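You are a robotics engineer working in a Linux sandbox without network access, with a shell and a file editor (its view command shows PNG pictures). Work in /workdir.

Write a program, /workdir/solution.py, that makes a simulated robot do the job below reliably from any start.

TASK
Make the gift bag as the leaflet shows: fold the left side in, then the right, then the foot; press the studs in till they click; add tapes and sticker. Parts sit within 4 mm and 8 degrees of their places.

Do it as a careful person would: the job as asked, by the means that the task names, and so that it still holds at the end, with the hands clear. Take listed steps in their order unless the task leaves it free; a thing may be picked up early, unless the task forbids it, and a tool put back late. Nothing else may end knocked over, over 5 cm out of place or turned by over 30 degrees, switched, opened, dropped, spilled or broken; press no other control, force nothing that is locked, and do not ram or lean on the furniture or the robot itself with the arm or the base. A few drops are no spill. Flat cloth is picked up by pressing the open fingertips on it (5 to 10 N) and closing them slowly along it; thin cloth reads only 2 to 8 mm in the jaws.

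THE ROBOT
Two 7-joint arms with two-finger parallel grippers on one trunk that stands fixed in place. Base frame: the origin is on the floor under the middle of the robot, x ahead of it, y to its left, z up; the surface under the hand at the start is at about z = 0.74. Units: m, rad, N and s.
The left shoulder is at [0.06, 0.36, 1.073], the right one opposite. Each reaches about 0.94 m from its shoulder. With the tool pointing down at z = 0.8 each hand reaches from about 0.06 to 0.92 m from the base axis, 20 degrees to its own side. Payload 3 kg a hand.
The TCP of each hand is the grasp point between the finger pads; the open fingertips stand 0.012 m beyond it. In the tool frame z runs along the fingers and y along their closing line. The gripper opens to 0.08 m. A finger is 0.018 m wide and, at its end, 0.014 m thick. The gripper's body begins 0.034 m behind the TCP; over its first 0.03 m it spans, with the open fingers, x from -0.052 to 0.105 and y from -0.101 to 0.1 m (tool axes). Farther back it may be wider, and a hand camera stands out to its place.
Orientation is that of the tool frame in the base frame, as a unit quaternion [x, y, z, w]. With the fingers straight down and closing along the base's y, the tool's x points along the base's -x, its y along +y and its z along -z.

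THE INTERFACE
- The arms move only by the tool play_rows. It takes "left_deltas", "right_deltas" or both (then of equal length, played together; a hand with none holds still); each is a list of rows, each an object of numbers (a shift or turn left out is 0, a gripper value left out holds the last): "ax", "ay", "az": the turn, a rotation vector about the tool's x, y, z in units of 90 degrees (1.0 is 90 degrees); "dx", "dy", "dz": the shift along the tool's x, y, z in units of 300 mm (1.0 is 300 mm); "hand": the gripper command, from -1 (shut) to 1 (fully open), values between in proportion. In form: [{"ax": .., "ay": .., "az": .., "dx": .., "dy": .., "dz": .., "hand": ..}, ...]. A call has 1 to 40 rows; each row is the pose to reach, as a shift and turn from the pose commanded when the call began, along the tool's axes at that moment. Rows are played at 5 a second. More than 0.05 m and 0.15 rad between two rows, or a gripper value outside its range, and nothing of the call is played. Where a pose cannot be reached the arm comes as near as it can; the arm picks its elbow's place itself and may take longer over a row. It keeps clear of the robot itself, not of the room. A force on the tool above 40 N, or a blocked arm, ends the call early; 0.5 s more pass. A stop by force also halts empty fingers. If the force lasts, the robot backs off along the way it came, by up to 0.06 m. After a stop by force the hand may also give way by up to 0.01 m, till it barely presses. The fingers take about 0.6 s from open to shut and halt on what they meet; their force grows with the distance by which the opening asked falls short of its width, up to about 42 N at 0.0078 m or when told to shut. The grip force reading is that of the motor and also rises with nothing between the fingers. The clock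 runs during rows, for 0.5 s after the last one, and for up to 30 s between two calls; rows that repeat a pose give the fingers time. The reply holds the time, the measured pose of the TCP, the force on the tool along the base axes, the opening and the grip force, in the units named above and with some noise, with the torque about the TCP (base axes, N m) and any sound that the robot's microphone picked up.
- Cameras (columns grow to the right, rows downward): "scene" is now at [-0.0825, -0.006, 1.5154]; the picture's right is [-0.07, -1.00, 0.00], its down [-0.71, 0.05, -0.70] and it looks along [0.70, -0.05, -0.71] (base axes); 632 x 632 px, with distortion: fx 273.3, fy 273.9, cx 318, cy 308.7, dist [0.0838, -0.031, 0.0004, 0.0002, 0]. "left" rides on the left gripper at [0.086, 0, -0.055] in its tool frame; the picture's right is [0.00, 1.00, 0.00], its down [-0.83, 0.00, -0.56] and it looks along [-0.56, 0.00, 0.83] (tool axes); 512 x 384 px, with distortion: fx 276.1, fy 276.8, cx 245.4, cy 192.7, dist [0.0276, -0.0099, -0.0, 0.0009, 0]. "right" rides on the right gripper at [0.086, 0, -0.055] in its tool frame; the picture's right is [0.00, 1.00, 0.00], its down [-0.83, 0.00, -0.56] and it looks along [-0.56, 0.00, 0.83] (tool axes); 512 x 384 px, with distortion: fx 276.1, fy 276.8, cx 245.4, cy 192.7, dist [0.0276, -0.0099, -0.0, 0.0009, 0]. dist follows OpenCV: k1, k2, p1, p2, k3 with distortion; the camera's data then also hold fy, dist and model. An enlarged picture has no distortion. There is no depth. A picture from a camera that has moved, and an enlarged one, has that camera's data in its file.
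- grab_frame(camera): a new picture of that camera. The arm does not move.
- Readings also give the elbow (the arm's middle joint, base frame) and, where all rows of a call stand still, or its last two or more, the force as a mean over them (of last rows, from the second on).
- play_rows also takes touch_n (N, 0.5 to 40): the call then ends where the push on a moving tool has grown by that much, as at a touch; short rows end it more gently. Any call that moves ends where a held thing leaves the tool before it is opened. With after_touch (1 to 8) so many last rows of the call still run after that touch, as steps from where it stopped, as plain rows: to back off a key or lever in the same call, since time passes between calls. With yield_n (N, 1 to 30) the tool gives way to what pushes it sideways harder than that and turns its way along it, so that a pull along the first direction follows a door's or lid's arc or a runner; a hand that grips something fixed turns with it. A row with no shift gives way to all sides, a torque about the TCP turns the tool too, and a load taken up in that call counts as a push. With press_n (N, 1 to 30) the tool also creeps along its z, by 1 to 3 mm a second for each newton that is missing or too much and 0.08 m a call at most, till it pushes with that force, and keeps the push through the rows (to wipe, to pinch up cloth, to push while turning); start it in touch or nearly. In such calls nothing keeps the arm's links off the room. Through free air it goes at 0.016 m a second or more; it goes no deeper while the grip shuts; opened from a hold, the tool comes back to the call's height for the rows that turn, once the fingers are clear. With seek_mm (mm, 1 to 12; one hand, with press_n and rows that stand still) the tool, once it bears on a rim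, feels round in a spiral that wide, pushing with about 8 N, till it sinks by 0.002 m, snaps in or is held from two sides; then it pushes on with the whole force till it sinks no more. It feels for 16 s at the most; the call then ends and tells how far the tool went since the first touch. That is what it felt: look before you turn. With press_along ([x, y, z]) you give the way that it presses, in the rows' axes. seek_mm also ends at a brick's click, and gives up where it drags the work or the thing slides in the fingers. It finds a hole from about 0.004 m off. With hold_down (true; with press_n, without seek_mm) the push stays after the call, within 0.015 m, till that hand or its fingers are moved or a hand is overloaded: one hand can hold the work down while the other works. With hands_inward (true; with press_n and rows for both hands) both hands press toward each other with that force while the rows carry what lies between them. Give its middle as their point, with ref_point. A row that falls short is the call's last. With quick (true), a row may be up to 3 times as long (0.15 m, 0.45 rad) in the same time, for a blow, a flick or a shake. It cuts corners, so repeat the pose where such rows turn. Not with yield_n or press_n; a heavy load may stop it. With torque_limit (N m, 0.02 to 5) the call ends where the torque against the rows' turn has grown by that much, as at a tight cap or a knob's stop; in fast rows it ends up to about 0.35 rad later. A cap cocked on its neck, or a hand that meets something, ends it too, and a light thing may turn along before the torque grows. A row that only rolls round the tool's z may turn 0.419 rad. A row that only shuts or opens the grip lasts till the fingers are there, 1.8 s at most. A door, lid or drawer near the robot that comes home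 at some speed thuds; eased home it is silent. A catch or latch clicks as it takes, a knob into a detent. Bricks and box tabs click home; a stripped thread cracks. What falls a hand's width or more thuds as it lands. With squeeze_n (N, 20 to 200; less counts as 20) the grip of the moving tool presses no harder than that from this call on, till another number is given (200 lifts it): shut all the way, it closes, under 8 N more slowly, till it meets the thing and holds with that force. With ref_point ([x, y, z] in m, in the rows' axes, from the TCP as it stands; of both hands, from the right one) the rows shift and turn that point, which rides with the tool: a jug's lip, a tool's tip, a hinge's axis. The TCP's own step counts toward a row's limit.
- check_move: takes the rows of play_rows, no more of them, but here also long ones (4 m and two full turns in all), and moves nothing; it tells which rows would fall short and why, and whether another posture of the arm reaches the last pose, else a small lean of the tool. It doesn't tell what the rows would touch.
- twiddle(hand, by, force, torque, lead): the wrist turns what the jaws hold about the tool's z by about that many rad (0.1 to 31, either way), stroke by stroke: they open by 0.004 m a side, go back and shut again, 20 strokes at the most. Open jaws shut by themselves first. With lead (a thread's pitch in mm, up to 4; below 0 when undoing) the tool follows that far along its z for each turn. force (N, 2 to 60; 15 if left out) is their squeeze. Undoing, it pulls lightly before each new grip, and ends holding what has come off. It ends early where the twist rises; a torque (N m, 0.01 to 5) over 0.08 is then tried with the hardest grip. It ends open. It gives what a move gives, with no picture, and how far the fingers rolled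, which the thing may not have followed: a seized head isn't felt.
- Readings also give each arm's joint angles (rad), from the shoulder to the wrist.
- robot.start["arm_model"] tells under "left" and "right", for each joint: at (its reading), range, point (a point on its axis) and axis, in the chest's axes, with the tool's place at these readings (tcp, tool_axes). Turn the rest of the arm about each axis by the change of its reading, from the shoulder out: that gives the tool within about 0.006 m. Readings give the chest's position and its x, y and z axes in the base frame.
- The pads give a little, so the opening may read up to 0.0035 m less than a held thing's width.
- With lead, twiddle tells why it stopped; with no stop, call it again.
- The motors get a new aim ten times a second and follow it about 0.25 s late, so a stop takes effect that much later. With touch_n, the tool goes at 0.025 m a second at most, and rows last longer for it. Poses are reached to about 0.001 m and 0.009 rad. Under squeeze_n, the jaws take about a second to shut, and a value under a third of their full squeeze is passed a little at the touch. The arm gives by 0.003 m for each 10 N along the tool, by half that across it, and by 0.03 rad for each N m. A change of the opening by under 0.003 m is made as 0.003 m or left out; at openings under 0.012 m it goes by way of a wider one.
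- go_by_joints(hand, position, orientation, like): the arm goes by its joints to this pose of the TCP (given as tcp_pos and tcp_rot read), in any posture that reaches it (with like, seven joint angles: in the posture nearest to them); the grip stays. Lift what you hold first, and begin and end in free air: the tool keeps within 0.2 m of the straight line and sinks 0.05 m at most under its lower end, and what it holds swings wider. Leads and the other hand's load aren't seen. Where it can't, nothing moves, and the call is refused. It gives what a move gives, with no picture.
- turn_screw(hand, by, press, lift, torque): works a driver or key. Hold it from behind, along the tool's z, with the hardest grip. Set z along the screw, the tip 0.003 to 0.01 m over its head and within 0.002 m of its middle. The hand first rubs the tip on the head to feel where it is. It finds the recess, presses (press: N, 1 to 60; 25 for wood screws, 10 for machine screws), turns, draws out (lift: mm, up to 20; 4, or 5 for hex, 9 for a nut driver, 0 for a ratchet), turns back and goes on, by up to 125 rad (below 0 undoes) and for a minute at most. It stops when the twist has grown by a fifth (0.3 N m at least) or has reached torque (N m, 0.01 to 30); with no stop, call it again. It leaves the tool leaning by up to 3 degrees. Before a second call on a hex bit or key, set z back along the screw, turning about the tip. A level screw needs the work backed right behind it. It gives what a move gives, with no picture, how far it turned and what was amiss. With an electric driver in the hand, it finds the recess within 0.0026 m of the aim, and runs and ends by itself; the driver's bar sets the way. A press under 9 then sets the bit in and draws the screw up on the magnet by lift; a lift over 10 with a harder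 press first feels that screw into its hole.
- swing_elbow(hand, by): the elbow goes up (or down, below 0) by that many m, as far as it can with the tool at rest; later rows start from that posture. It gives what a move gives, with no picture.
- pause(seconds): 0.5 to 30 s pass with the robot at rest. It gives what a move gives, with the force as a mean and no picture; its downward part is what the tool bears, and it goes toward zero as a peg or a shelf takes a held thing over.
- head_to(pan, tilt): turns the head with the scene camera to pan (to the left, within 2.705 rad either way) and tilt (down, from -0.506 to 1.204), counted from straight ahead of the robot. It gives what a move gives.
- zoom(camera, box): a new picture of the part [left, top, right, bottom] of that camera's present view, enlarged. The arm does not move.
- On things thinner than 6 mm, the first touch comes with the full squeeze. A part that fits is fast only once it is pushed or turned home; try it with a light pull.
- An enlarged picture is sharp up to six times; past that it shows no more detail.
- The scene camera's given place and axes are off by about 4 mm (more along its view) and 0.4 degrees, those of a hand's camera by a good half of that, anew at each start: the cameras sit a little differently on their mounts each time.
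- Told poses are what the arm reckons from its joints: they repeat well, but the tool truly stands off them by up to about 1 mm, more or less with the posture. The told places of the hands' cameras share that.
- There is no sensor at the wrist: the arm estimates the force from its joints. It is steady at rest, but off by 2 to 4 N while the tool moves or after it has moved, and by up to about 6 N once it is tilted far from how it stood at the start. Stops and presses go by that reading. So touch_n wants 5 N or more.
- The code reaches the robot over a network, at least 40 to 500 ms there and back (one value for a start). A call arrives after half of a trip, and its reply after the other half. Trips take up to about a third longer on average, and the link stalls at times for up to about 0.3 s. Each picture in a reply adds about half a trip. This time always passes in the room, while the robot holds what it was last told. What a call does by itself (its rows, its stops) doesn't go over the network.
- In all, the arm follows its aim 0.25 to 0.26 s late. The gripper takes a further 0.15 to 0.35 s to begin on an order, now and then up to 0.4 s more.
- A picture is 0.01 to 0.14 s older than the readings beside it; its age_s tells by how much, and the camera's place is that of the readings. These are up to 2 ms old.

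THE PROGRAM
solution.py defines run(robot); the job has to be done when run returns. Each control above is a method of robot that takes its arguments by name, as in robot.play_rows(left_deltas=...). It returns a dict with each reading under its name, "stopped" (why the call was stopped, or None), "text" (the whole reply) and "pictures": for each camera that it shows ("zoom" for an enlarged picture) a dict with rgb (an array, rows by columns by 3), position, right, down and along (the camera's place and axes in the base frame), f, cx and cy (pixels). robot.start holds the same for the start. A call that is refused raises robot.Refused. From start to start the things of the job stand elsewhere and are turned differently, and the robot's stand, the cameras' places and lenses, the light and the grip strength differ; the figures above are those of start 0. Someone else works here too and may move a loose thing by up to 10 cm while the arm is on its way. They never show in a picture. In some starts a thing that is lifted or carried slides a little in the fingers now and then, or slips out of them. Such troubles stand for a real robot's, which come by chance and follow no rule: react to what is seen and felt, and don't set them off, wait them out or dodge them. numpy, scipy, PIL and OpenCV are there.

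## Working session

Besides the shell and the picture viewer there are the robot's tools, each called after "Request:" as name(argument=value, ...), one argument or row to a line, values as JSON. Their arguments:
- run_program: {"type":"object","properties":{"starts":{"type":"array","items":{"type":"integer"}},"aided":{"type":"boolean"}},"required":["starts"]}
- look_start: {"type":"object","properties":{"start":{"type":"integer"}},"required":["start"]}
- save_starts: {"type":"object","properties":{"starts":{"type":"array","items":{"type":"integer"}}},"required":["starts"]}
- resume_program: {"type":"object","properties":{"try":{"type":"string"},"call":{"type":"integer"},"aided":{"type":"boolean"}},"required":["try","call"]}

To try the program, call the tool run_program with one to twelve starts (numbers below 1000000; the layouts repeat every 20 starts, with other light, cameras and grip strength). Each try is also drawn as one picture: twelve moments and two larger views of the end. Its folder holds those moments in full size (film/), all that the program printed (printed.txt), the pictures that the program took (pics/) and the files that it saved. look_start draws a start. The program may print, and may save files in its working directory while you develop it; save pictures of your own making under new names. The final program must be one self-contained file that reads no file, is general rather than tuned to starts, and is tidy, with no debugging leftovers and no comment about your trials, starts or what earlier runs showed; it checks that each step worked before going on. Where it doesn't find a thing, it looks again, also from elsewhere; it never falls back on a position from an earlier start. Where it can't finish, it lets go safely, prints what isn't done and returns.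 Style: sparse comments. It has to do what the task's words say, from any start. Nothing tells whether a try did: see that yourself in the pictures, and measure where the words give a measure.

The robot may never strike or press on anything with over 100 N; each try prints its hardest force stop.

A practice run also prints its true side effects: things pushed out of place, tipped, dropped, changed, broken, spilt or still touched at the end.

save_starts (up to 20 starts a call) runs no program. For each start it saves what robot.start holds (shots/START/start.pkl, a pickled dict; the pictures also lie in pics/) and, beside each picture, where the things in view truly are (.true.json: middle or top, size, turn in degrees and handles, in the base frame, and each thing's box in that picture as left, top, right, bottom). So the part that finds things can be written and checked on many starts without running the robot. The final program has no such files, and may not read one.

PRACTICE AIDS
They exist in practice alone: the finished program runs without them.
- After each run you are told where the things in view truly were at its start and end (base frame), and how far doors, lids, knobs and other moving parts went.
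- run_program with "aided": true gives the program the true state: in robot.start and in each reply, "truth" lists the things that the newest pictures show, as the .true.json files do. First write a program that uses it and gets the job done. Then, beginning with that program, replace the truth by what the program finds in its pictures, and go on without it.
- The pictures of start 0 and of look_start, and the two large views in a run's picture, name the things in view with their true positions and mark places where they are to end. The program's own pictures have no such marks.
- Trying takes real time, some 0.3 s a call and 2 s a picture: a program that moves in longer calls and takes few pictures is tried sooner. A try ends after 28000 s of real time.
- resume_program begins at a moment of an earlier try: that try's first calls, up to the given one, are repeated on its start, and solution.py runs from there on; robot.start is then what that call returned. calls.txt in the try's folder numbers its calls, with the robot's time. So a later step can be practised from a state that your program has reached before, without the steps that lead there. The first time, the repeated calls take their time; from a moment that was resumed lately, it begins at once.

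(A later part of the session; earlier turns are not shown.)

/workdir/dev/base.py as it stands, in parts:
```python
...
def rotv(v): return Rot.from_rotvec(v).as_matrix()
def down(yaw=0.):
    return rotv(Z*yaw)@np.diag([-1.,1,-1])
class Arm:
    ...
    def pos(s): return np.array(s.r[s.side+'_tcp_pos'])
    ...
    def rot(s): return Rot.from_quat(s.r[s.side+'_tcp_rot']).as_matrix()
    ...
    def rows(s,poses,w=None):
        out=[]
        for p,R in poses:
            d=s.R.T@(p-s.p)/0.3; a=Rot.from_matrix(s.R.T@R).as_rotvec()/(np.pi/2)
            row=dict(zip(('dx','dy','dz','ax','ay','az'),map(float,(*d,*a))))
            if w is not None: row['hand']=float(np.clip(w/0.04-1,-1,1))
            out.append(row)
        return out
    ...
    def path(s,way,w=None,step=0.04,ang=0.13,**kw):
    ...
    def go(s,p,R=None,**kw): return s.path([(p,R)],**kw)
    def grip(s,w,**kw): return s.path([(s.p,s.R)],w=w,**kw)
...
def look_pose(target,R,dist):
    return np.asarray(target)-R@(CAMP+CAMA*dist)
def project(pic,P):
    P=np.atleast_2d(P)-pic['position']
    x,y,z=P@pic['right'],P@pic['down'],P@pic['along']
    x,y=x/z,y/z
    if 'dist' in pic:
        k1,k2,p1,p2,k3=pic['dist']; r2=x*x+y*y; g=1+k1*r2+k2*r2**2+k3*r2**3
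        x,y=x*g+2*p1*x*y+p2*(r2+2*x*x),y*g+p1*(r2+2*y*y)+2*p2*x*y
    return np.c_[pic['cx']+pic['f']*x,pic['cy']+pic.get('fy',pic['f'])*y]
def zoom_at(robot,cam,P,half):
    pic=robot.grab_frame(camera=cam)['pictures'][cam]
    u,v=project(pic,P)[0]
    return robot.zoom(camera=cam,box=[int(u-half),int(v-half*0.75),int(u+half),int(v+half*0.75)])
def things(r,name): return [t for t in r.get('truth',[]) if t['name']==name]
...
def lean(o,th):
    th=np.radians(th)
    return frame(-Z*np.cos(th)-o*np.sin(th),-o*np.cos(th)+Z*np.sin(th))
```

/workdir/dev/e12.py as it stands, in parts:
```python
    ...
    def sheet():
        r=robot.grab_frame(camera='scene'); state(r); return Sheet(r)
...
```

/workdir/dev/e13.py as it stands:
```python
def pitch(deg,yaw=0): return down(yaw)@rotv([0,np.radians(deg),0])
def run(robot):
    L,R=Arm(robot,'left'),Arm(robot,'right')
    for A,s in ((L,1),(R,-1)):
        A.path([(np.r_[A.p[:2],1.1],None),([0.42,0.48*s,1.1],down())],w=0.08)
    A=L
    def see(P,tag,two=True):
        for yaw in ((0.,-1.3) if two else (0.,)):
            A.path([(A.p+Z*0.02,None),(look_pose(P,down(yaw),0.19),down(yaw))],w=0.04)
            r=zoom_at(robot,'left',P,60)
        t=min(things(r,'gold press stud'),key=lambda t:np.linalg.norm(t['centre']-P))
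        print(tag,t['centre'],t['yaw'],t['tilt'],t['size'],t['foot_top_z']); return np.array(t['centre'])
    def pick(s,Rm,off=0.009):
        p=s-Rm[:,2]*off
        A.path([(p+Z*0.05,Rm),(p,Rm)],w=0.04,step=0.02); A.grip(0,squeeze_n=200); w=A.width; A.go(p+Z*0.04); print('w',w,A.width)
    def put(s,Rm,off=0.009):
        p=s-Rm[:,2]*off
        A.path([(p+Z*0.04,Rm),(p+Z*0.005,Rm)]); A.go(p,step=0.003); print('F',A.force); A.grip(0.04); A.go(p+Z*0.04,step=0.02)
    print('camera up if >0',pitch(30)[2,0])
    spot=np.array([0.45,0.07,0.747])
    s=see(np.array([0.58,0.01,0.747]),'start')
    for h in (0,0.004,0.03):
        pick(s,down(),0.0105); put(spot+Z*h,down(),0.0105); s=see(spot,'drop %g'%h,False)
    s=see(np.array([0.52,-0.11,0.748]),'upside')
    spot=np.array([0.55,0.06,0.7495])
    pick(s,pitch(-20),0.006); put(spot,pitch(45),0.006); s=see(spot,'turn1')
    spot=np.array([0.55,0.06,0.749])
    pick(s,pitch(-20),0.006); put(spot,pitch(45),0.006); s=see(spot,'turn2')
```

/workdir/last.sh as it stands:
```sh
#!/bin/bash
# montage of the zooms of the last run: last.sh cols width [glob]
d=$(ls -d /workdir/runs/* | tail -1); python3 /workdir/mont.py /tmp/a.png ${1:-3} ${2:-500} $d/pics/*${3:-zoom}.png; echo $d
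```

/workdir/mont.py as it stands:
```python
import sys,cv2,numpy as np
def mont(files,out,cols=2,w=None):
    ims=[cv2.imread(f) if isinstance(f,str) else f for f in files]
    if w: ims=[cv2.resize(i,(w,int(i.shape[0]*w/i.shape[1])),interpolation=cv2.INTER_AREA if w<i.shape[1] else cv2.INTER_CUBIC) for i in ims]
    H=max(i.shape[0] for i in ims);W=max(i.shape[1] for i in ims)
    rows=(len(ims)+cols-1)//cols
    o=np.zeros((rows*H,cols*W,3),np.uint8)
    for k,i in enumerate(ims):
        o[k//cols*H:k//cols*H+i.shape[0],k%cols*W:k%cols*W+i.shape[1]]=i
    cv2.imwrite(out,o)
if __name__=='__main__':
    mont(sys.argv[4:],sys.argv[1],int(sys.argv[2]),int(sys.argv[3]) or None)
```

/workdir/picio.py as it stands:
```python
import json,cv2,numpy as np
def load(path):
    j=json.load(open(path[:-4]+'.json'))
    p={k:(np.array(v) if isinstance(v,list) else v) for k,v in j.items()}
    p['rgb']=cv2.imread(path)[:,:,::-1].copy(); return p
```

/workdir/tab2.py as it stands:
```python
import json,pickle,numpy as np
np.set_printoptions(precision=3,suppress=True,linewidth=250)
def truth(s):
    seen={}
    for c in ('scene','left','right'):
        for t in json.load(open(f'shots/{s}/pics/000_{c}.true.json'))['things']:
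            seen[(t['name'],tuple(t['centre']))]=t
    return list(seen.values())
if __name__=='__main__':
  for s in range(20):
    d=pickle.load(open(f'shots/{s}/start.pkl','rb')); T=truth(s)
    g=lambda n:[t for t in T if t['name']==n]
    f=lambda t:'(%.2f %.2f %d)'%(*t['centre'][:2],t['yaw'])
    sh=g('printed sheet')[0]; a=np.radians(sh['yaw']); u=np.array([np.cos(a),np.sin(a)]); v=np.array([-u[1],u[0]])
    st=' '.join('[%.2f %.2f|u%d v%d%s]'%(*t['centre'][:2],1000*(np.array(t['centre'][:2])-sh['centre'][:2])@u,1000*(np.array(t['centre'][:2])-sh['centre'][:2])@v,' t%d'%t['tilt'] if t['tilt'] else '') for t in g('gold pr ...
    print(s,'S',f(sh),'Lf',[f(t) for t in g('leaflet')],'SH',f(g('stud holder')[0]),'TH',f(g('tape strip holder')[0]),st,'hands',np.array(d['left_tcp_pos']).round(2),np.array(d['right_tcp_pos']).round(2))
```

```bash
cd /workdir; python3 - <<'E'
s=open('dev/e13.py').read()
i=s.index("    spot=np.array([0.55,0.06,0.7495])")
s=s[:i]+'''    pick(s,pitch(-20,0.),0.010); A.go(A.p+Z*0.05); spot=np.array([0.45,0.33,0.7492]); A.go(spot+Z*0.1,pitch(0,1.3)); put(spot,pitch(45,1.3),0.010); s=see(spot,'turn1')
    spot=np.array([0.45,0.33,0.749])
    pick(s,pitch(-20,1.3),0.010); put(spot,pitch(45,1.3),0.010); s=see(spot,'turn2')
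'''
open('dev/e13.py','w').write(s)
E
cat dev/base.py dev/e13.py > solution.py
```

```text
(no output)
```

Request:
run_program(
  starts=[39],
  aided=true,
)

```text
start 39: the program ran to its end; ended at 110 s after 72 calls; force stops 0; side effects: none; picture: runs/024_start39/film.png
truly, at the start (base frame, m): printed sheet middle [0.522, -0.186, 0.74], turned -81.0 degrees; white tape strip middle [0.537, -0.45, 0.785], turned -66.0 degrees; white tape strip middle [0.592, -0.425, 0.785], turned -66.0 degrees; purple sticker middle [0.65, -0.396, 0.786], turned -66.0 degrees; gold press stud middle [0.521, -0.114, 0.748], turned -52.0 degrees; gold press stud middle [0.579, 0.007, 0.747], turned 65.0 degrees; printed sheet left flap middle [0.503, -0.064, 0.756], turned to 19.6 degrees (shut 180.0, open 0.0); stud holder middle [0.518, 0.19, 0.748], turned -90.0 degrees; printed sheet right flap middle [0.543, -0.308, 0.756], turned to 19.6 degrees (shut 180.0, open 0.0); printed sheet foot flap middle [0.396, -0.207, 0.751], turned to 32.0 degrees (shut 180.0, open 0.0); leaflet middle [0.777, -0.127, 0.873], turned -91.0 degrees; tape strip holder middle [0.605, -0.441, 0.762], turned -66.0 degrees
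truly, at the end (base frame, m): printed sheet middle [0.519, -0.198, 0.74], turned -82.0 degrees; white tape strip middle [0.537, -0.45, 0.785], turned -66.0 degrees; white tape strip middle [0.592, -0.425, 0.785], turned -66.0 degrees; purple sticker middle [0.65, -0.396, 0.786], turned -66.0 degrees; gold press stud middle [0.45, 0.321, 0.747], turned 0.0 degrees; gold press stud middle [0.451, 0.07, 0.747], turned 75.0 degrees; stud holder middle [0.518, 0.19, 0.748], turned -90.0 degrees; tape strip holder middle [0.605, -0.441, 0.762], turned -66.0 degrees; printed sheet right flap middle [0.537, -0.321, 0.755], turned to 18.7 degrees (shut 180.0, open 0.0); printed sheet foot flap middle [0.392, -0.215, 0.751], turned to 32.0 degrees (shut 180.0, open 0.0); printed sheet left flap middle [0.504, -0.075, 0.754], turned to 16.4 degrees (shut 180.0, open 0.0)
truly, parts that move: printed sheet left flap turns from 180 (shut) to 0 (open) degrees: 19.6 at the start, 11.6 to 19.6 on the way, 16.4 at the end; printed sheet right flap turns from 180 (shut) to 0 (open) degrees: 19.6 at the start, 18.7 to 19.6 on the way, 18.7 at the end; printed sheet foot flap turns from 180 (shut) to 0 (open) degrees: 32 at the start, 32 to 32 on the way, 32 at the end
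camera up if >0 0.49999999999999994
start [0.579, 0.007, 0.747] 65.0 0 [0.014, 0.014, 0.014] [0.74, 0.754]
w 0.0109 0.0109
F [-0.5  1.   6.5]
drop 0 [0.45, 0.07, 0.747] 75.0 0 [0.014, 0.014, 0.014] [0.74, 0.754]
w 0.012 0.012
F [ 0.3  0.3 -0.1]
drop 0.004 [0.45, 0.07, 0.747] 75.0 0 [0.014, 0.014, 0.014] [0.74, 0.754]
w 0.012 0.012
F [1.  1.1 1.2]
drop 0.03 [0.451, 0.07, 0.747] 75.0 0 [0.014, 0.014, 0.014] [0.74, 0.754]
upside [0.524, -0.105, 0.749] -40.0 170 [0.014, 0.014, 0.014] [0.74, 0.757]
w 0.0122 0.0122
F [-0.2 -0.6  0.6]
turn1 [0.452, 0.333, 0.747] -15.0 92 [0.014, 0.014, 0.014] [0.737, 0.757]
w 0.0123 0.0123
F [0.2 0.8 1.3]
turn2 [0.45, 0.321, 0.747] 0.0 92 [0.014, 0.014, 0.014] [0.739, 0.755]
```

```bash
cd /workdir; ./last.sh 4 420
```

```text
/workdir/runs/024_start39
```

View /tmp/a.png

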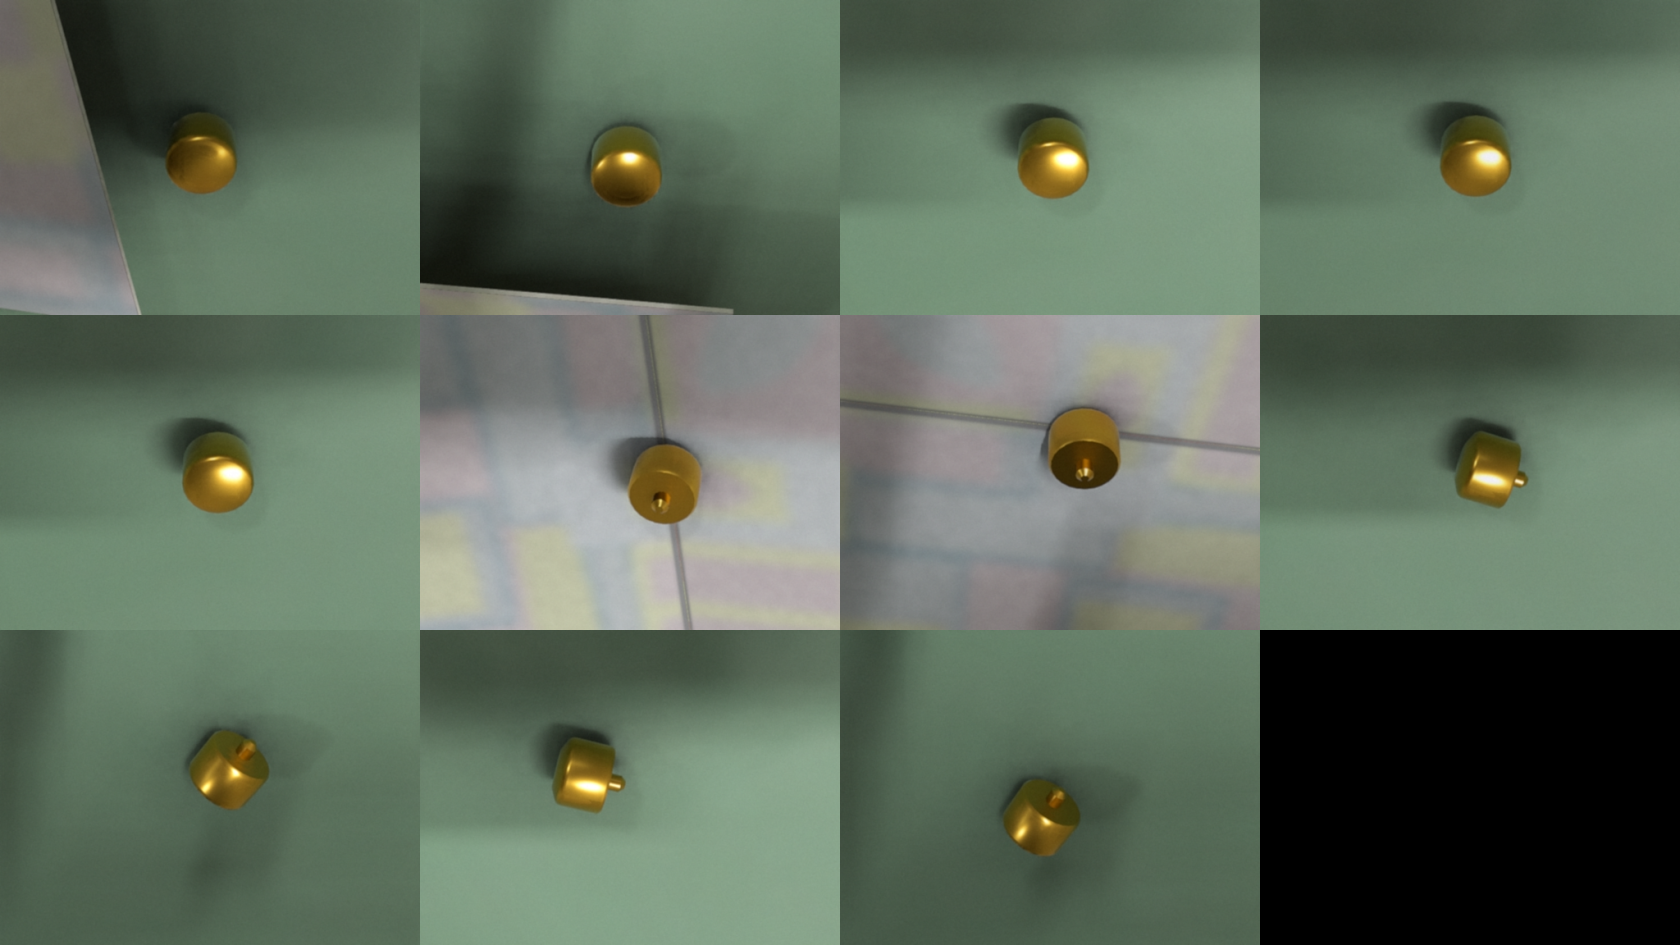

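```bash
cd /workdir
python3 - <<'E'
s=open('dev/e13.py').read()
i=s.index("def run")
s=s[:i]+'''def run(robot):
    L,R=Arm(robot,'left'),Arm(robot,'right'); A=L; yw=np.pi/2
    def see(P,tag,yaws=(0.,)):
        for yaw in yaws:
            A.path([(A.p+Z*0.02,None),(look_pose(P,down(yaw),0.19),down(yaw))],w=0.04)
            r=zoom_at(robot,'left',P,60)
        t=min(things(r,'gold press stud'),key=lambda t:np.linalg.norm(t['centre']-P))
        print(tag,t['centre'],t['yaw'],t['tilt'],t['size'],t['foot_top_z']); return np.array(t['centre'])
    def pick(s,Rm,off):
        p=s-Rm@off
        A.path([(p+Z*0.05,Rm),(p,Rm)],w=0.03,step=0.02); A.grip(0,squeeze_n=200); w=A.width; A.go(p+Z*0.04); print('w',w,A.width)
    def put(s,Rm,off):
        p=s-Rm@off
        A.path([(p+Z*0.04,Rm),(p+Z*0.005,Rm)]); A.go(p,step=0.002); print('F',A.force); A.grip(0.03); A.go(p+Z*0.04,step=0.02)
    off=np.array([-0.002,0,0.009])
    Hc=np.array([0.45,0.319,0.747])
    pick(Hc,pitch(-15,yw),off); put(np.array([0.45,0.32,0.748]),pitch(39,yw),off); s=see(Hc,'lean',(0.,1.3))
    off=np.array([0,0,0.010]); Hc=s+0.002*np.array([0,-0.6,0.8])
    pick(Hc,pitch(36,yw),off); zoom_at(robot,'left',A.pos+A.rot@off,60); put(np.array([0.45,0.32,0.749]),pitch(0,yw),off); s=see(Hc,'up')
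    P=np.array([0.42,0.40,0.743]); A.grip(0.014)
    for th in (45,50,55,60,65,70,-20,-24,-28):
        Rm=pitch(th,yw); p=P-Rm@np.array([-0.009*np.sign(th),0,0.012])
        A.go(p+Z*0.05,Rm); A.go(p,touch_n=6,step=0.01); print(th,round(1000*(A.pos[2]-p[2]),1),A.force); A.go(p+Z*0.05)
'''
open('dev/e14.py','w').write(s)
E
cat dev/base.py dev/e14.py > solution.py
```

```text
(no output)
```

Request:
resume_program(
  try="024_start39",
  call=72,
  aided=true,
)

```text
start 39: the program ran to its end; ended at 199 s after 53 calls; force stops 0; side effects: none; picture: runs/025_start39/film.png
truly, at the start (base frame, m): printed sheet middle [0.522, -0.186, 0.74], turned -81.0 degrees; white tape strip middle [0.537, -0.45, 0.785], turned -66.0 degrees; white tape strip middle [0.592, -0.425, 0.785], turned -66.0 degrees; purple sticker middle [0.65, -0.396, 0.786], turned -66.0 degrees; gold press stud middle [0.521, -0.114, 0.748], turned -52.0 degrees; gold press stud middle [0.579, 0.007, 0.747], turned 65.0 degrees; printed sheet left flap middle [0.503, -0.064, 0.756], turned to 19.6 degrees (shut 180.0, open 0.0); stud holder middle [0.518, 0.19, 0.748], turned -90.0 degrees; printed sheet right flap middle [0.543, -0.308, 0.756], turned to 19.6 degrees (shut 180.0, open 0.0); printed sheet foot flap middle [0.396, -0.207, 0.751], turned to 32.0 degrees (shut 180.0, open 0.0); leaflet middle [0.777, -0.127, 0.873], turned -91.0 degrees; tape strip holder middle [0.605, -0.441, 0.762], turned -66.0 degrees
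truly, at the end (base frame, m): printed sheet middle [0.519, -0.198, 0.74], turned -82.0 degrees; white tape strip middle [0.537, -0.45, 0.785], turned -66.0 degrees; white tape strip middle [0.592, -0.425, 0.785], turned -66.0 degrees; purple sticker middle [0.65, -0.396, 0.786], turned -66.0 degrees; gold press stud middle [0.448, 0.319, 0.747], turned 1.0 degrees; stud holder middle [0.518, 0.19, 0.748], turned -90.0 degrees; tape strip holder middle [0.605, -0.441, 0.762], turned -66.0 degrees; printed sheet right flap middle [0.537, -0.321, 0.755], turned to 18.7 degrees (shut 180.0, open 0.0); printed sheet foot flap middle [0.392, -0.215, 0.751], turned to 32.0 degrees (shut 180.0, open 0.0)
truly, parts that move: printed sheet left flap turns from 180 (shut) to 0 (open) degrees: 19.6 at the start, 11.6 to 19.6 on the way, 16.4 at the end; printed sheet right flap turns from 180 (shut) to 0 (open) degrees: 19.6 at the start, 18.7 to 19.6 on the way, 18.7 at the end; printed sheet foot flap turns from 180 (shut) to 0 (open) degrees: 32 at the start, 32 to 32 on the way, 32 at the end
w 0.0122 0.0122
F [-1.8 -1.3 10.8]
lean [0.45, 0.324, 0.746] -82.0 33 [0.014, 0.014, 0.014] [0.736, 0.757]
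w 0.0123 0.0123
F [ 0.1 -0.3  0.7]
up [0.448, 0.319, 0.747] 1.0 92 [0.014, 0.014, 0.014] [0.737, 0.757]
45 -0.3 [ 0.3 -0.6  0.8]
50 0.3 [-0.8  1.2  0.9]
55 0.0 [-0.5  1.5  1.1]
60 -0.2 [-0.4 -0.2  0.5]
65 -0.1 [-0.8  1.   0.3]
70 0.4 [-0.6 -1.7  0. ]
-20 0.0 [0.3 0.6 1.4]
-24 -0.1 [0.2 0.6 1.1]
-28 -0.5 [ 2.2 -0.3  1.8]
```

```bash
cd /workdir
cat > dev/e15.py <<'E'
def edge(P,o): 
    Rm=lean(o,35); return P-Rm@np.array([-0.009,0,0.012]),Rm
def run(robot):
    L,R=Arm(robot,'left'),Arm(robot,'right')
    for A,s in ((L,1),(R,-1)):
        A.path([(np.r_[A.p[:2],1.1],None),([0.42,0.48*s,1.1],down())],w=0.08)
    first=True
    for x in (0.33,0.4,0.5,0.7):
        for y in (0.2,0.1,0,-0.1):
            o=[]
            for d in (-20,-10,0,10,20,30):
                p,Rm=edge(np.array([x,y,0.741]),rotv(Z*np.radians(d))@[0,1,0])
                r=robot.check_move(left_deltas=L.rows([(p+Z*0.15,down(0.8)),(p+Z*0.1,Rm),(p,Rm)]))
                if first or (x,y,d)==(0.33,-0.1,20): print({k:v for k,v in r.items() if k!='truth'}); first=False
                o.append(len(r['text']))
            print(x,y,o)
E
cat dev/base.py dev/e15.py > solution.py
```

```text
(no output)
```

Request:
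run_program(
  starts=[35],
)

```text
start 35: the program ran to its end; ended at 25 s after 98 calls; force stops 0; side effects: none; picture: runs/026_start35/film.png
truly, at the start (base frame, m): printed sheet middle [0.393, 0.078, 0.74], turned -95.0 degrees; white tape strip middle [0.325, -0.299, 0.785], turned -56.0 degrees; white tape strip middle [0.375, -0.265, 0.785], turned -56.0 degrees; purple sticker middle [0.427, -0.227, 0.786], turned -56.0 degrees; gold press stud middle [0.391, 0.353, 0.747], turned 132.0 degrees; gold press stud middle [0.444, 0.123, 0.748], turned -94.0 degrees; gold press stud middle [0.525, 0.309, 0.747], turned -136.0 degrees; leaflet middle [0.651, 0.035, 0.873], turned -86.0 degrees; printed sheet right flap middle [0.385, -0.046, 0.756], turned to 19.5 degrees (shut 180.0, open 0.0); stud holder middle [0.418, 0.29, 0.748], turned -90.0 degrees; printed sheet left flap middle [0.404, 0.201, 0.756], turned to 19.5 degrees (shut 180.0, open 0.0); tape strip holder middle [0.39, -0.279, 0.762], turned -56.0 degrees; printed sheet foot flap middle [0.266, 0.088, 0.751], turned to 32.0 degrees (shut 180.0, open 0.0)
truly, at the end (base frame, m): printed sheet middle [0.393, 0.078, 0.74], turned -95.0 degrees; white tape strip middle [0.325, -0.299, 0.785], turned -56.0 degrees; white tape strip middle [0.375, -0.265, 0.785], turned -56.0 degrees; purple sticker middle [0.427, -0.227, 0.786], turned -56.0 degrees; gold press stud middle [0.391, 0.353, 0.747], turned 132.0 degrees; gold press stud middle [0.444, 0.123, 0.748], turned -94.0 degrees; gold press stud middle [0.525, 0.309, 0.747], turned -136.0 degrees; tape strip holder middle [0.39, -0.279, 0.762], turned -56.0 degrees; stud holder middle [0.418, 0.29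, 0.748], turned -90.0 degrees; printed sheet left flap middle [0.404, 0.201, 0.756], turned to 19.5 degrees (shut 180.0, open 0.0)
truly, parts that move: printed sheet right flap turns from 180 (shut) to 0 (open) degrees: 19.5 at the start, 19.5 to 19.5 on the way, 19.5 at the end; printed sheet left flap turns from 180 (shut) to 0 (open) degrees: 19.5 at the start, 19.5 to 19.5 on the way, 19.5 at the end; printed sheet foot flap turns from 180 (shut) to 0 (open) degrees: 32 at the start, 32 to 32 on the way, 32 at the end
{'stopped': None, 'text': 'every row is in reach', 'every row is in reach': '', 'pictures': {}}
0.33 0.2 [21, 21, 21, 21, 21, 21]
0.33 0.1 [21, 21, 21, 21, 21, 21]
0.33 0 [21, 21, 21, 21, 21, 21]
{'stopped': None, 'text': 'every row is in reach', 'every row is in reach': '', 'pictures': {}}
0.33 -0.1 [21, 21, 21, 21, 21, 21]
0.4 0.2 [21, 21, 21, 21, 21, 21]
0.4 0.1 [21, 21, 21, 21, 21, 21]
0.4 0 [21, 21, 21, 21, 21, 21]
0.4 -0.1 [21, 21, 21, 21, 21, 21]
0.5 0.2 [21, 21, 21, 21, 21, 21]
0.5 0.1 [21, 21, 21, 21, 21, 21]
0.5 0 [21, 21, 21, 21, 21, 21]
0.5 -0.1 [21, 21, 21, 21, 21, 21]
0.7 0.2 [21, 21, 21, 21, 21, 21]
0.7 0.1 [21, 21, 21, 21, 21, 21]
0.7 0 [21, 21, 21, 21, 21, 21]
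0.7 -0.1 [21, 21, 21, 21, 21, 21]
```

```bash
cd /workdir
mkdir -p src; cat > /tmp/c.py <<'E'
import sys; sys.path.insert(0,'/workdir')
import cv2,numpy as np,glob
from picio import load
from mont import mont
def chroma(rgb):
    l=np.log(rgb+5.0); return np.stack([l[...,1]-(l[...,0]+l[...,2])/2,(l[...,0]-l[...,2])/2],-1)
fs=['runs/019_start27/pics/006_zoom.png','runs/019_start27/pics/024_right.png','runs/019_start22/pics/012_left.png','runs/019_start23/pics/006_zoom.png',glob.glob('runs/016_start4/pics/*left.png')[-1],sorted(glob.glob('runs/018_start4/pics/*right.png'))[3]]
out=[]
for f in fs:
    rgb=cv2.GaussianBlur(load(f)['rgb'].astype(np.float32),(0,0),0.7); c=chroma(rgb)
    H=np.zeros((384,512,3),np.float32);N=np.zeros((384,512))
    i=np.clip((192-c[...,0]*240).astype(int),0,383);j=np.clip((256+c[...,1]*240).astype(int),0,511)
    np.add.at(H,(i,j),rgb);np.add.at(N,(i,j),1)
    H=H/np.maximum(N,1)[...,None]*np.clip(np.log1p(N)/3,0,1.3)[...,None]; H=np.clip(H,0,255).astype(np.uint8)[:,:,::-1].copy()
    for k in np.arange(-1,1.01,.25):
        cv2.line(H,(int(256+k*240),0),(int(256+k*240),6),(255,255,255));cv2.line(H,(0,int(192-k*240)),(6,int(192-k*240)),(255,255,255))
    cv2.drawMarker(H,(256,192),(0,0,255),markerSize=8)
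    out+=[cv2.resize(cv2.imread(f),(512,384)),H]
mont(out,'/tmp/a.png',4,440)
E
python3 /tmp/c.py
```

```text
(no output)
```

View /tmp/a.png

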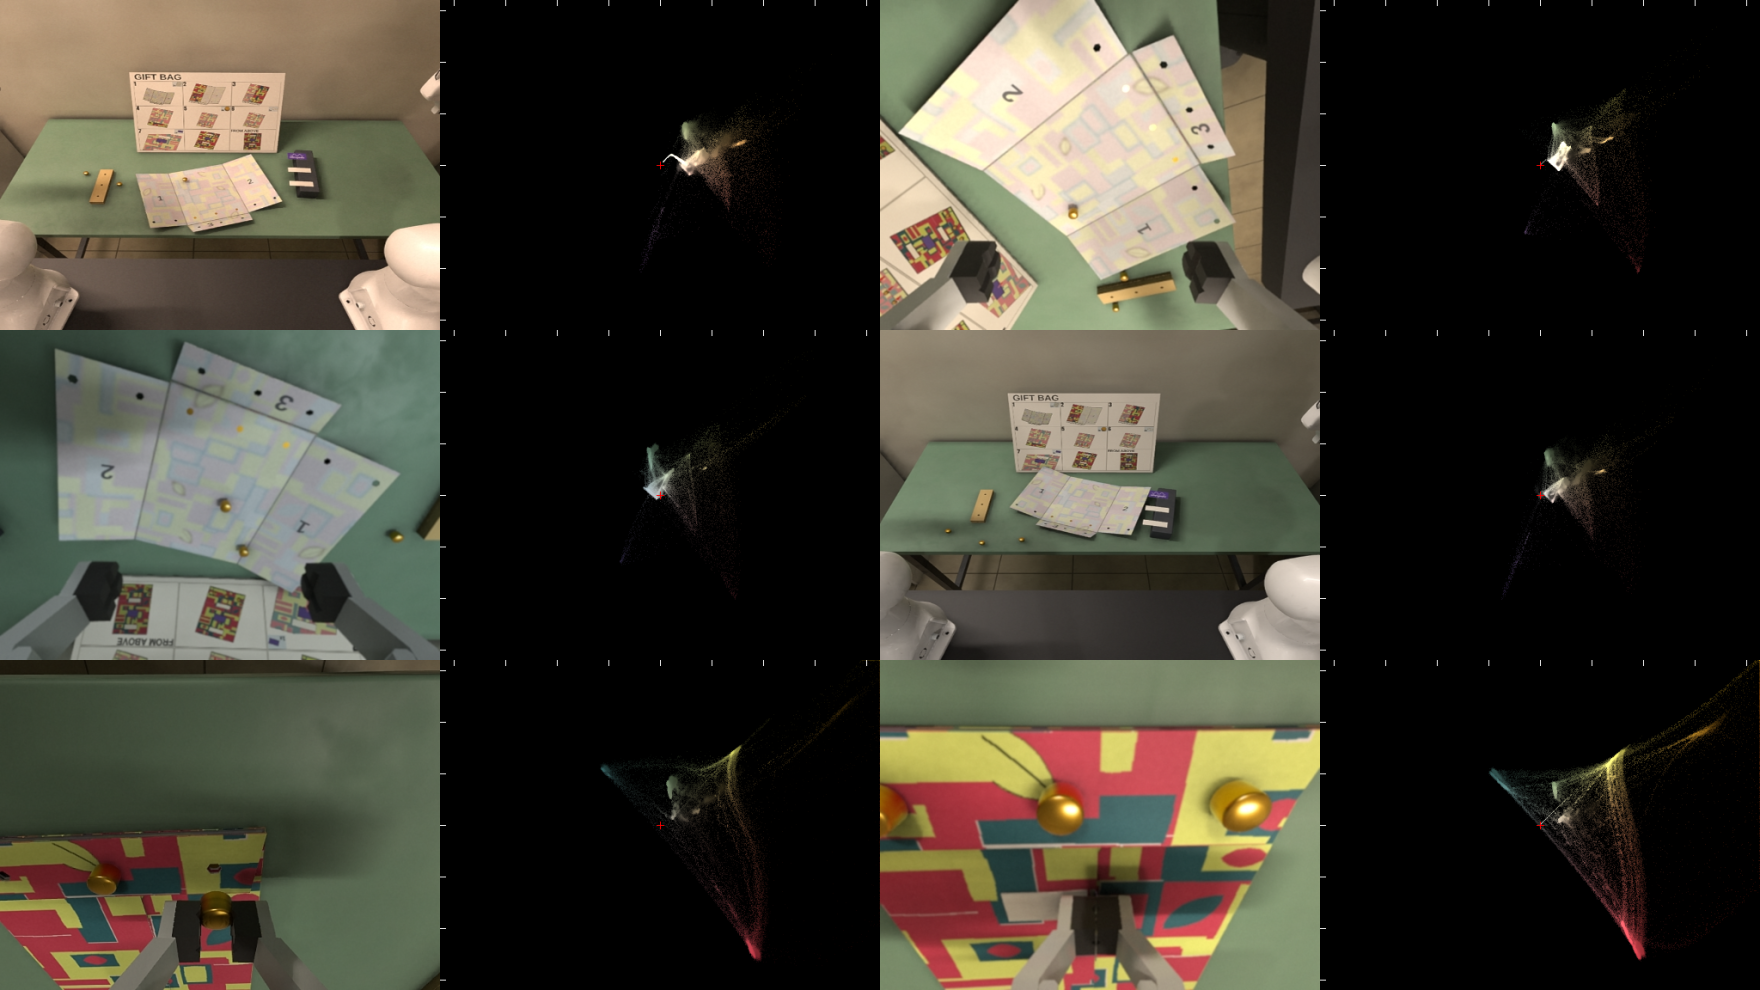

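```bash
cd /workdir; cat > src/10_math.py <<'E'
"""Gift bag: fold the three flaps, press in the studs, add the tapes and the sticker."""
import cv2
import numpy as np
from scipy.optimize import least_squares
from scipy.spatial.transform import Rotation

X, Y, Z = np.eye(3)
rad, deg = np.radians, np.degrees

TABLE_Z = 0.74
# The bag's frame: u to the right, v from the foot to the mouth.
HALF_U, HALF_V = 0.08, 0.11
SIDE, FOOT, FOOT_TAPER = 0.092, 0.04, 0.006
LEFT_FLAP, RIGHT_FLAP, FOOT_FLAP = range(3)
FLAP_NAMES = ("left side", "right side", "foot")
HINGE_RISE = (0.0, 0.001, 0.002)
OPEN_ANGLES = rad([20.0, 20.0, 32.0])
STUD_PLACES = ((0.0, -0.09), (-0.055, -0.09), (0.055, -0.09))


class Trouble(Exception):
    """A step can't be finished."""


def unit(v):
    return np.asarray(v, float) / np.linalg.norm(v)


def turn(vector):
    return Rotation.from_rotvec(vector).as_matrix()


def heading(angle):
    return np.array([np.cos(angle), np.sin(angle), 0.0])


def azimuth(v):
    return np.arctan2(v[1], v[0])


def wrap(angle, centre=0.0):
    return centre + (angle - centre + np.pi) % (2 * np.pi) - np.pi


def ramp(x, low, high):
    return np.clip((x - low) / (high - low), 0.0, 1.0)


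def disc(size):
    return cv2.getStructuringElement(cv2.MORPH_ELLIPSE, (size, size))


def blobs(mask, least=1):
    """The pixels (column, row) of each connected patch, largest first."""
    count, labels, stats, _ = cv2.connectedComponentsWithStats(mask.astype(np.uint8))
    order = sorted(range(1, count), key=lambda k: -stats[k, 4])
    return [np.argwhere(labels == k)[:, ::-1].astype(float) for k in order if stats[k, 4] >= least]


def inside(polygon, points, margin=0.0):
    """Which points lie in a convex polygon by at least the margin."""
    polygon = np.asarray(polygon)[:, :2]
    edges = np.roll(polygon, -1, axis=0) - polygon
    normals = np.c_[-edges[:, 1], edges[:, 0]] / (np.linalg.norm(edges, axis=1, keepdims=True) + 1e-12)
    if np.sum(normals * (polygon.mean(0) - polygon)) < 0:
        normals = -normals
    return (np.asarray(points)[..., :2] @ normals.T - np.sum(normals * polygon, axis=1)).min(-1) > margin


E
cat > src/20_view.py <<'E'
# ---------------------------------------------------------------- pictures

def chroma(rgb):
    """Greenness and warmth; neither changes in a shadow."""
    r, g, b = np.moveaxis(np.log(rgb + 5.0), -1, 0)
    return np.stack([g - (r + b) / 2, (r - b) / 2], -1)


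class View:
    """A picture with its camera. Colours are told relative to the table's."""

    def __init__(self, picture, camera, mount=None, tint=None):
        self.camera = camera
        self.rgb = np.asarray(picture["rgb"], np.float32)
        self.told_origin = np.asarray(picture["position"], float)
        self.told_axes = np.c_[picture["right"], picture["down"], picture["along"]]
        self.focal = np.array([picture["f"], picture.get("fy", picture["f"])])
        self.centre = np.array([picture["cx"], picture["cy"]])
        self.dist = np.asarray(picture.get("dist", np.zeros(5)), float)
        self.set_mount(np.zeros(6) if mount is None else mount)
        smooth = cv2.GaussianBlur(self.rgb, (0, 0), 0.7)
        colour, value = chroma(smooth), smooth.max(-1)
        self.tint, level = self._table_colour(colour[::3, ::3], value[::3, ::3], tint)
        self.green, self.warm = np.moveaxis(colour - self.tint, -1, 0).astype(np.float32)
        self.light = (value / level).astype(np.float32)
        self.foreign = ramp(np.hypot(self.green, 1.2 * self.warm), 0.06, 0.13)
        self.paper = self.foreign * ramp(self.light, 0.3, 0.5)

    @staticmethod
    def _table_colour(colour, value, tint):
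        colour, value = colour[value > 40], value[value > 40]
        if tint is None:
            greenish = colour[(colour[:, 0] > 0.13) & (colour[:, 0] < 0.32) & (np.abs(colour[:, 1]) < 0.3)]
            tint = np.median(greenish, axis=0) if len(greenish) else np.array([0.2, 0.0])
        for _ in range(3):
            near = np.linalg.norm(colour - tint, axis=1) < 0.05
            if near.mean() < 0.03:
                return tint, 0.6 * np.percentile(value, 80) if len(value) else 100.0
            tint = np.median(colour[near], axis=0)
        return tint, np.median(value[near])

    def set_mount(self, mount):
        self.origin = self.told_origin + self.told_axes @ mount[:3]
        self.axes = self.told_axes @ turn(mount[3:])

    def project(self, points):
        q = (np.asarray(points) - self.origin) @ self.axes
        x, y = np.clip(np.moveaxis(q[..., :2] / np.maximum(q[..., 2:], 1e-3), -1, 0), -1.7, 1.7)
        k1, k2, p1, p2, k3 = self.dist
        r2 = np.minimum(x * x + y * y, 2.9)
        gain = 1 + r2 * (k1 + r2 * (k2 + r2 * k3))
        return self.centre + self.focal * np.stack([x * gain + 2 * p1 * x * y + p2 * (r2 + 2 * x * x),
                                                    y * gain + 2 * p2 * x * y + p1 * (r2 + 2 * y * y)], -1)

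    def rays(self, pixels):
        flat = ((np.reshape(pixels, (-1, 1, 2)) - self.centre) / self.focal).astype(np.float64)
        flat = cv2.undistortPoints(flat, np.eye(3), self.dist)[:, 0]
        return np.c_[flat, np.ones(len(flat))] @ self.axes.T

    def on_plane(self, pixels, z):
        rays = self.rays(pixels)
        return self.origin + rays * ((z - self.origin[2]) / np.minimum(rays[:, 2:], -1e-3))

    def scale(self, point):
        """Pixels to the metre at a point."""
        return self.focal[0] / max((point - self.origin) @ self.axes[:, 2], 1e-3)

    def shows(self, pixels, margin=3):
        rows, columns = self.light.shape
        return np.all((pixels >= margin) & (pixels <= (columns - 1 - margin, rows - 1 - margin)), axis=-1)

    @staticmethod
    def sample(image, pixels, outside=0.0):
        pixels = pixels.astype(np.float32)
        return cv2.remap(image.astype(np.float32), pixels[..., 0], pixels[..., 1], cv2.INTER_LINEAR,
                         borderValue=(outside,) * 3)

    def cover(self, polygons, grow=0):
        mask = np.zeros(self.light.shape, np.uint8)
        for polygon in polygons:
            hull = cv2.convexHull(np.round(self.project(polygon) * 8).astype(np.int32))
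            cv2.fillConvexPoly(mask, hull, 1, shift=3)
        return (cv2.dilate(mask, disc(2 * int(grow) + 1)) if grow >= 1 else mask) > 0

    def edges(self, likeness, pixels, normals, reach):
        """Seeks along each outward normal for where `likeness` ends. Gives the spots and which were found."""
        steps = np.arange(-2 * int(reach) - 8, 2 * int(reach) + 9) / 2
        lines = pixels[:, None] + normals[:, None] * steps[:, None]
        sideways = normals[:, None, ::-1] * (1, -1)
        like = sum(self.sample(likeness, lines + k * sideways) for k in (-1, 0, 1)) / 3
        rgb = sum(self.sample(self.rgb, lines + k * sideways) for k in (-1, 0, 1)) / 3
        n = len(steps) - 16
        contrast = sum(like[:, k:k + n] - like[:, 16 - k:16 - k + n] for k in range(7)) / 7
        best = np.argmax(contrast - 0.15 * np.abs(steps[8:-8]) / reach, axis=1)
        rows = np.arange(len(pixels))
        window = rgb[rows[:, None], best[:, None] + np.arange(17)]
        step = window[:, 13:].mean(1) - window[:, :4].mean(1)
        slope = np.maximum(np.einsum("nkc,nc->nk", np.diff(window[:, 2:15], axis=1), step), 0) ** 2 + 1e-6
        offset = steps[best + 8] + slope @ (np.arange(12) - 5.5) / slope.sum(1) / 2
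        found = pixels + normals * offset[:, None]
        return found, (contrast[rows, best] > 0.55) & (np.abs(offset) < reach) & self.shows(found, 5)


E
cat > src/30_sheet.py <<'E'
# ---------------------------------------------------------------- the sheet

class Sheet:
    """The panel's middle (top face), its yaw and the three flaps' angles."""

    PANEL = np.array([(-HALF_U, -HALF_V), (HALF_U, -HALF_V), (HALF_U, HALF_V), (-HALF_U, HALF_V)])
    SIDES = np.array([(0, 0.001 - HALF_V), (SIDE, 0.001 - HALF_V), (SIDE, HALF_V - 0.001), (0, HALF_V - 0.001)])
    TAPERED = np.array([(0, -HALF_U), (FOOT, FOOT_TAPER - HALF_U), (FOOT, HALF_U - FOOT_TAPER), (0, HALF_U)])
    OUTLINES = (SIDES, SIDES, TAPERED, PANEL)

    def __init__(self, state):
        self.state = np.array(state, float)
        self.centre, self.yaw, self.angles = self.state[:3], self.state[3], self.state[4:]
        self.u, self.v = heading(self.yaw), heading(self.yaw + np.pi / 2)

    def at(self, u, v, height=0.0):
        return self.centre + self.u * u + self.v * v + Z * height

    def local(self, points):
        return (points - self.centre) @ np.c_[self.u, self.v, Z]

    def moved(self, centre, yaw=None):
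        return Sheet(np.r_[centre[:2], self.centre[2], self.yaw if yaw is None else yaw, self.angles])

    def bent(self, flap, angle):
        state = self.state.copy()
        state[4 + flap] = angle
        return Sheet(state)

    def hinge(self, flap):
        """The middle of a flap's fold line and the level direction in which the open flap points."""
        out = (-self.u, self.u, -self.v)[flap]
        return self.centre + out * (HALF_V if flap == FOOT_FLAP else HALF_U) + Z * HINGE_RISE[flap], out

    def frames(self):
        """Origin and two axes of the left, right and foot flap and of the panel."""
        frames = []
        for flap, angle in enumerate(self.angles):
            origin, out = self.hinge(flap)
            frames.append([origin, out * np.cos(angle) + Z * np.sin(angle), (-out[1], out[0], 0.0)])
        return np.array(frames + [[self.centre, self.u, self.v]])

    def points(self, faces, spots):
        frames = self.frames()[faces]
        return frames[..., 0, :] + frames[..., 1, :] * spots[..., :1] + frames[..., 2, :] * spots[..., 1:]

    def faces(self):
        return [self.points(k, outline) for k, outline in enumerate(self.OUTLINES)]

    def cloud(self):
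        """Points all over the flaps."""
        spots = np.stack(np.meshgrid(np.linspace(0.1, 1, 10), np.linspace(-1, 1, 37)), -1).reshape(-1, 2)
        return np.vstack([self.points(k, spots * self.OUTLINES[k][2]) for k in range(3)])

    def outline(self, view, reach):
        """Finds the silhouette in a view: faces, spots on them, normals and pixels, and how many were sought."""
        faces, spots, ahead = [], [], []
        for k, corners in enumerate(self.OUTLINES):
            for a, b in zip(corners, np.roll(corners, -1, axis=0)):
                length = np.linalg.norm(b - a)
                for s in np.arange(0.004, length - 0.003, 0.004):
                    faces.append(k)
                    spots.append(a + (b - a) * s / length)
                    ahead.append((b - a) * 0.001 / length)
        faces, spots = np.array(faces), np.array(spots)
        pixels = view.project(self.points(faces, spots))
        normals = (view.project(self.points(faces, spots + ahead)) - pixels)[:, ::-1] * (1, -1)
        normals /= np.linalg.norm(normals, axis=1, keepdims=True) + 1e-9
        polygons = [view.project(face) for face in self.faces()]
        middles = np.array([polygon.mean(0) for polygon in polygons])
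        normals *= np.where(np.sum(normals * (pixels - middles[faces]), axis=1) < 0, -1, 1)[:, None]
        scale = view.scale(self.centre)
        keep = view.shows(pixels, 6)
        for polygon in polygons:
            for gap in (0.3, 2.0, 2.0 + 0.003 * scale):
                keep &= ~inside(polygon, pixels + normals * gap)
        faces, spots, pixels, normals = faces[keep], spots[keep], pixels[keep], normals[keep]
        if not keep.any():
            return faces, spots, normals, pixels, 0
        found, good = view.edges(view.paper, pixels, normals, max(reach * scale, 2.5))
        return faces[good], spots[good], normals[good], found[good], len(good)


def fit_sheet(views, sheet, slack, reaches=(0.012, 0.005, 0.0025), mounts=None):
    """Fits the sheet's silhouette to the views; `slack` tells how far each of its numbers may be off.

    With `mounts` the cameras' seats are fitted as well. Gives the sheet and the share of its outline that was seen.
    """
    cameras = sorted({view.camera for view in views}) if mounts is not None else []
    spread = np.concatenate([slack] + [MOUNT_SLACK * (1.7 if name == "scene" else 1.0) for name in cameras])
    prior = np.r_[sheet.state, np.zeros(6 * len(cameras))]
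    x = np.concatenate([sheet.state] + [mounts[name] for name in cameras])

    def misses(x, marks):
        for view in views if cameras else ():
            view.set_mount(x[7:].reshape(-1, 6)[cameras.index(view.camera)])
        trial = Sheet(x[:7])
        return np.concatenate([np.sum((view.project(trial.points(faces, spots)) - found) * normals, axis=1)
                               / view.scale(sheet.centre) for view, (faces, spots, normals, found, _) in zip(views, marks)])

    for reach in reaches:
        marks = [Sheet(x[:7]).outline(view, reach) for view in views]
        if sum(len(mark[0]) for mark in marks) < 20:
            return sheet, 0.0
        width = reach / 5

        def cost(scaled):
            miss = misses(prior + scaled * spread, marks)
            return np.r_[miss / np.sqrt(1 + (miss / width) ** 2) / 0.0015, scaled]

        x = prior + least_squares(cost, (x - prior) / spread, method="lm", max_nfev=12 * len(x)).x * spread
    close = np.abs(misses(x, marks)) < max(0.0012, reaches[-1] / 2.5)
    for k, name in enumerate(cameras):
        mounts[name] = x[7 + 6 * k:13 + 6 * k]
    return Sheet(x[:7]), close.sum() / sum(mark[4] for mark in marks)


MOUNT_SLACK = np.array([0.002, 0.002, 0.0025, 0.004, 0.004, 0.004])
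E
cat > devlib.py <<'E'
import glob,json,re,sys,time
src=''.join(open(f).read() for f in sorted(glob.glob('/workdir/src/*.py')))
exec(compile(src,'src','exec'))
from picio import load
from mont import mont
np.set_printoptions(precision=4,suppress=True,linewidth=220)
from tab2 import truth
def tsheet(s):
    t=[t for t in truth(s%20) if t['name']=='printed sheet'][0]
    return Sheet([*t['centre'][:2],0.741,rad(t['yaw']),*rad([19.6,19.6,32])])
def V(f,**k):
    cam=f.split('_')[-1][:-4]
    return View(load(f),'scene' if cam=='zoom' else cam,**k)
def draw(view,sheet,reach=0.0025,s=2):
    im=cv2.resize(view.rgb.astype(np.uint8)[:,:,::-1],None,fx=s,fy=s,interpolation=cv2.INTER_CUBIC)
    for f in sheet.faces(): cv2.polylines(im,[np.round(((view.project(f)+.5)*s-.5)*8).astype(np.int32)],True,(255,0,255),1,cv2.LINE_AA,3)
    for p in sheet.outline(view,reach)[3]: cv2.circle(im,tuple(np.round(((p+.5)*s-.5)*8).astype(int).tolist()),12,(0,0,255),-1,cv2.LINE_AA,3)
    return im
E
cat > /tmp/t.py <<'E'
from devlib import *
ims=[]
for s in range(21,30):
    fs=sorted(glob.glob(f'runs/019_start{s}/pics/0[123]*.png'))[:6]; T=tsheet(s)
    for cam,ff in (('left',fs[:3]),('right',fs[3:])):
        vs=[V(f) for f in ff]; m={cam:np.zeros(6)}; t=time.time()
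        S,q=fit_sheet(vs,T,np.array([.05,.05,.0003,.3,.1,.1,.1]),mounts=m)
        d=S.state-T.state
        print(s,cam,'q%.2f'%q,(d[:3]*1e3).round(1),deg(d[3:]).round(1),'mount',(m[cam][:3]*1e3).round(1),deg(m[cam][3:]).round(2),'%.1fs'%(time.time()-t))
        if s in (22,27) and cam=='left': ims+=[draw(v,S) for v in vs[:2]]
mont(ims,'/tmp/a.png',2)
E
PYTHONPATH=. python3 /tmp/t.py
```

```text
Traceback (most recent call last):
  File "/tmp/t.py", line 1, in <module>
    from devlib import *
  File "/workdir/devlib.py", line 3, in <module>
    exec(compile(src,'src','exec'))
    ~~~~^^^^^^^^^^^^^^^^^^^^^^^^^^^
  File "src", line 2, in <module>
ModuleNotFoundError: No module named 'cv2'
```

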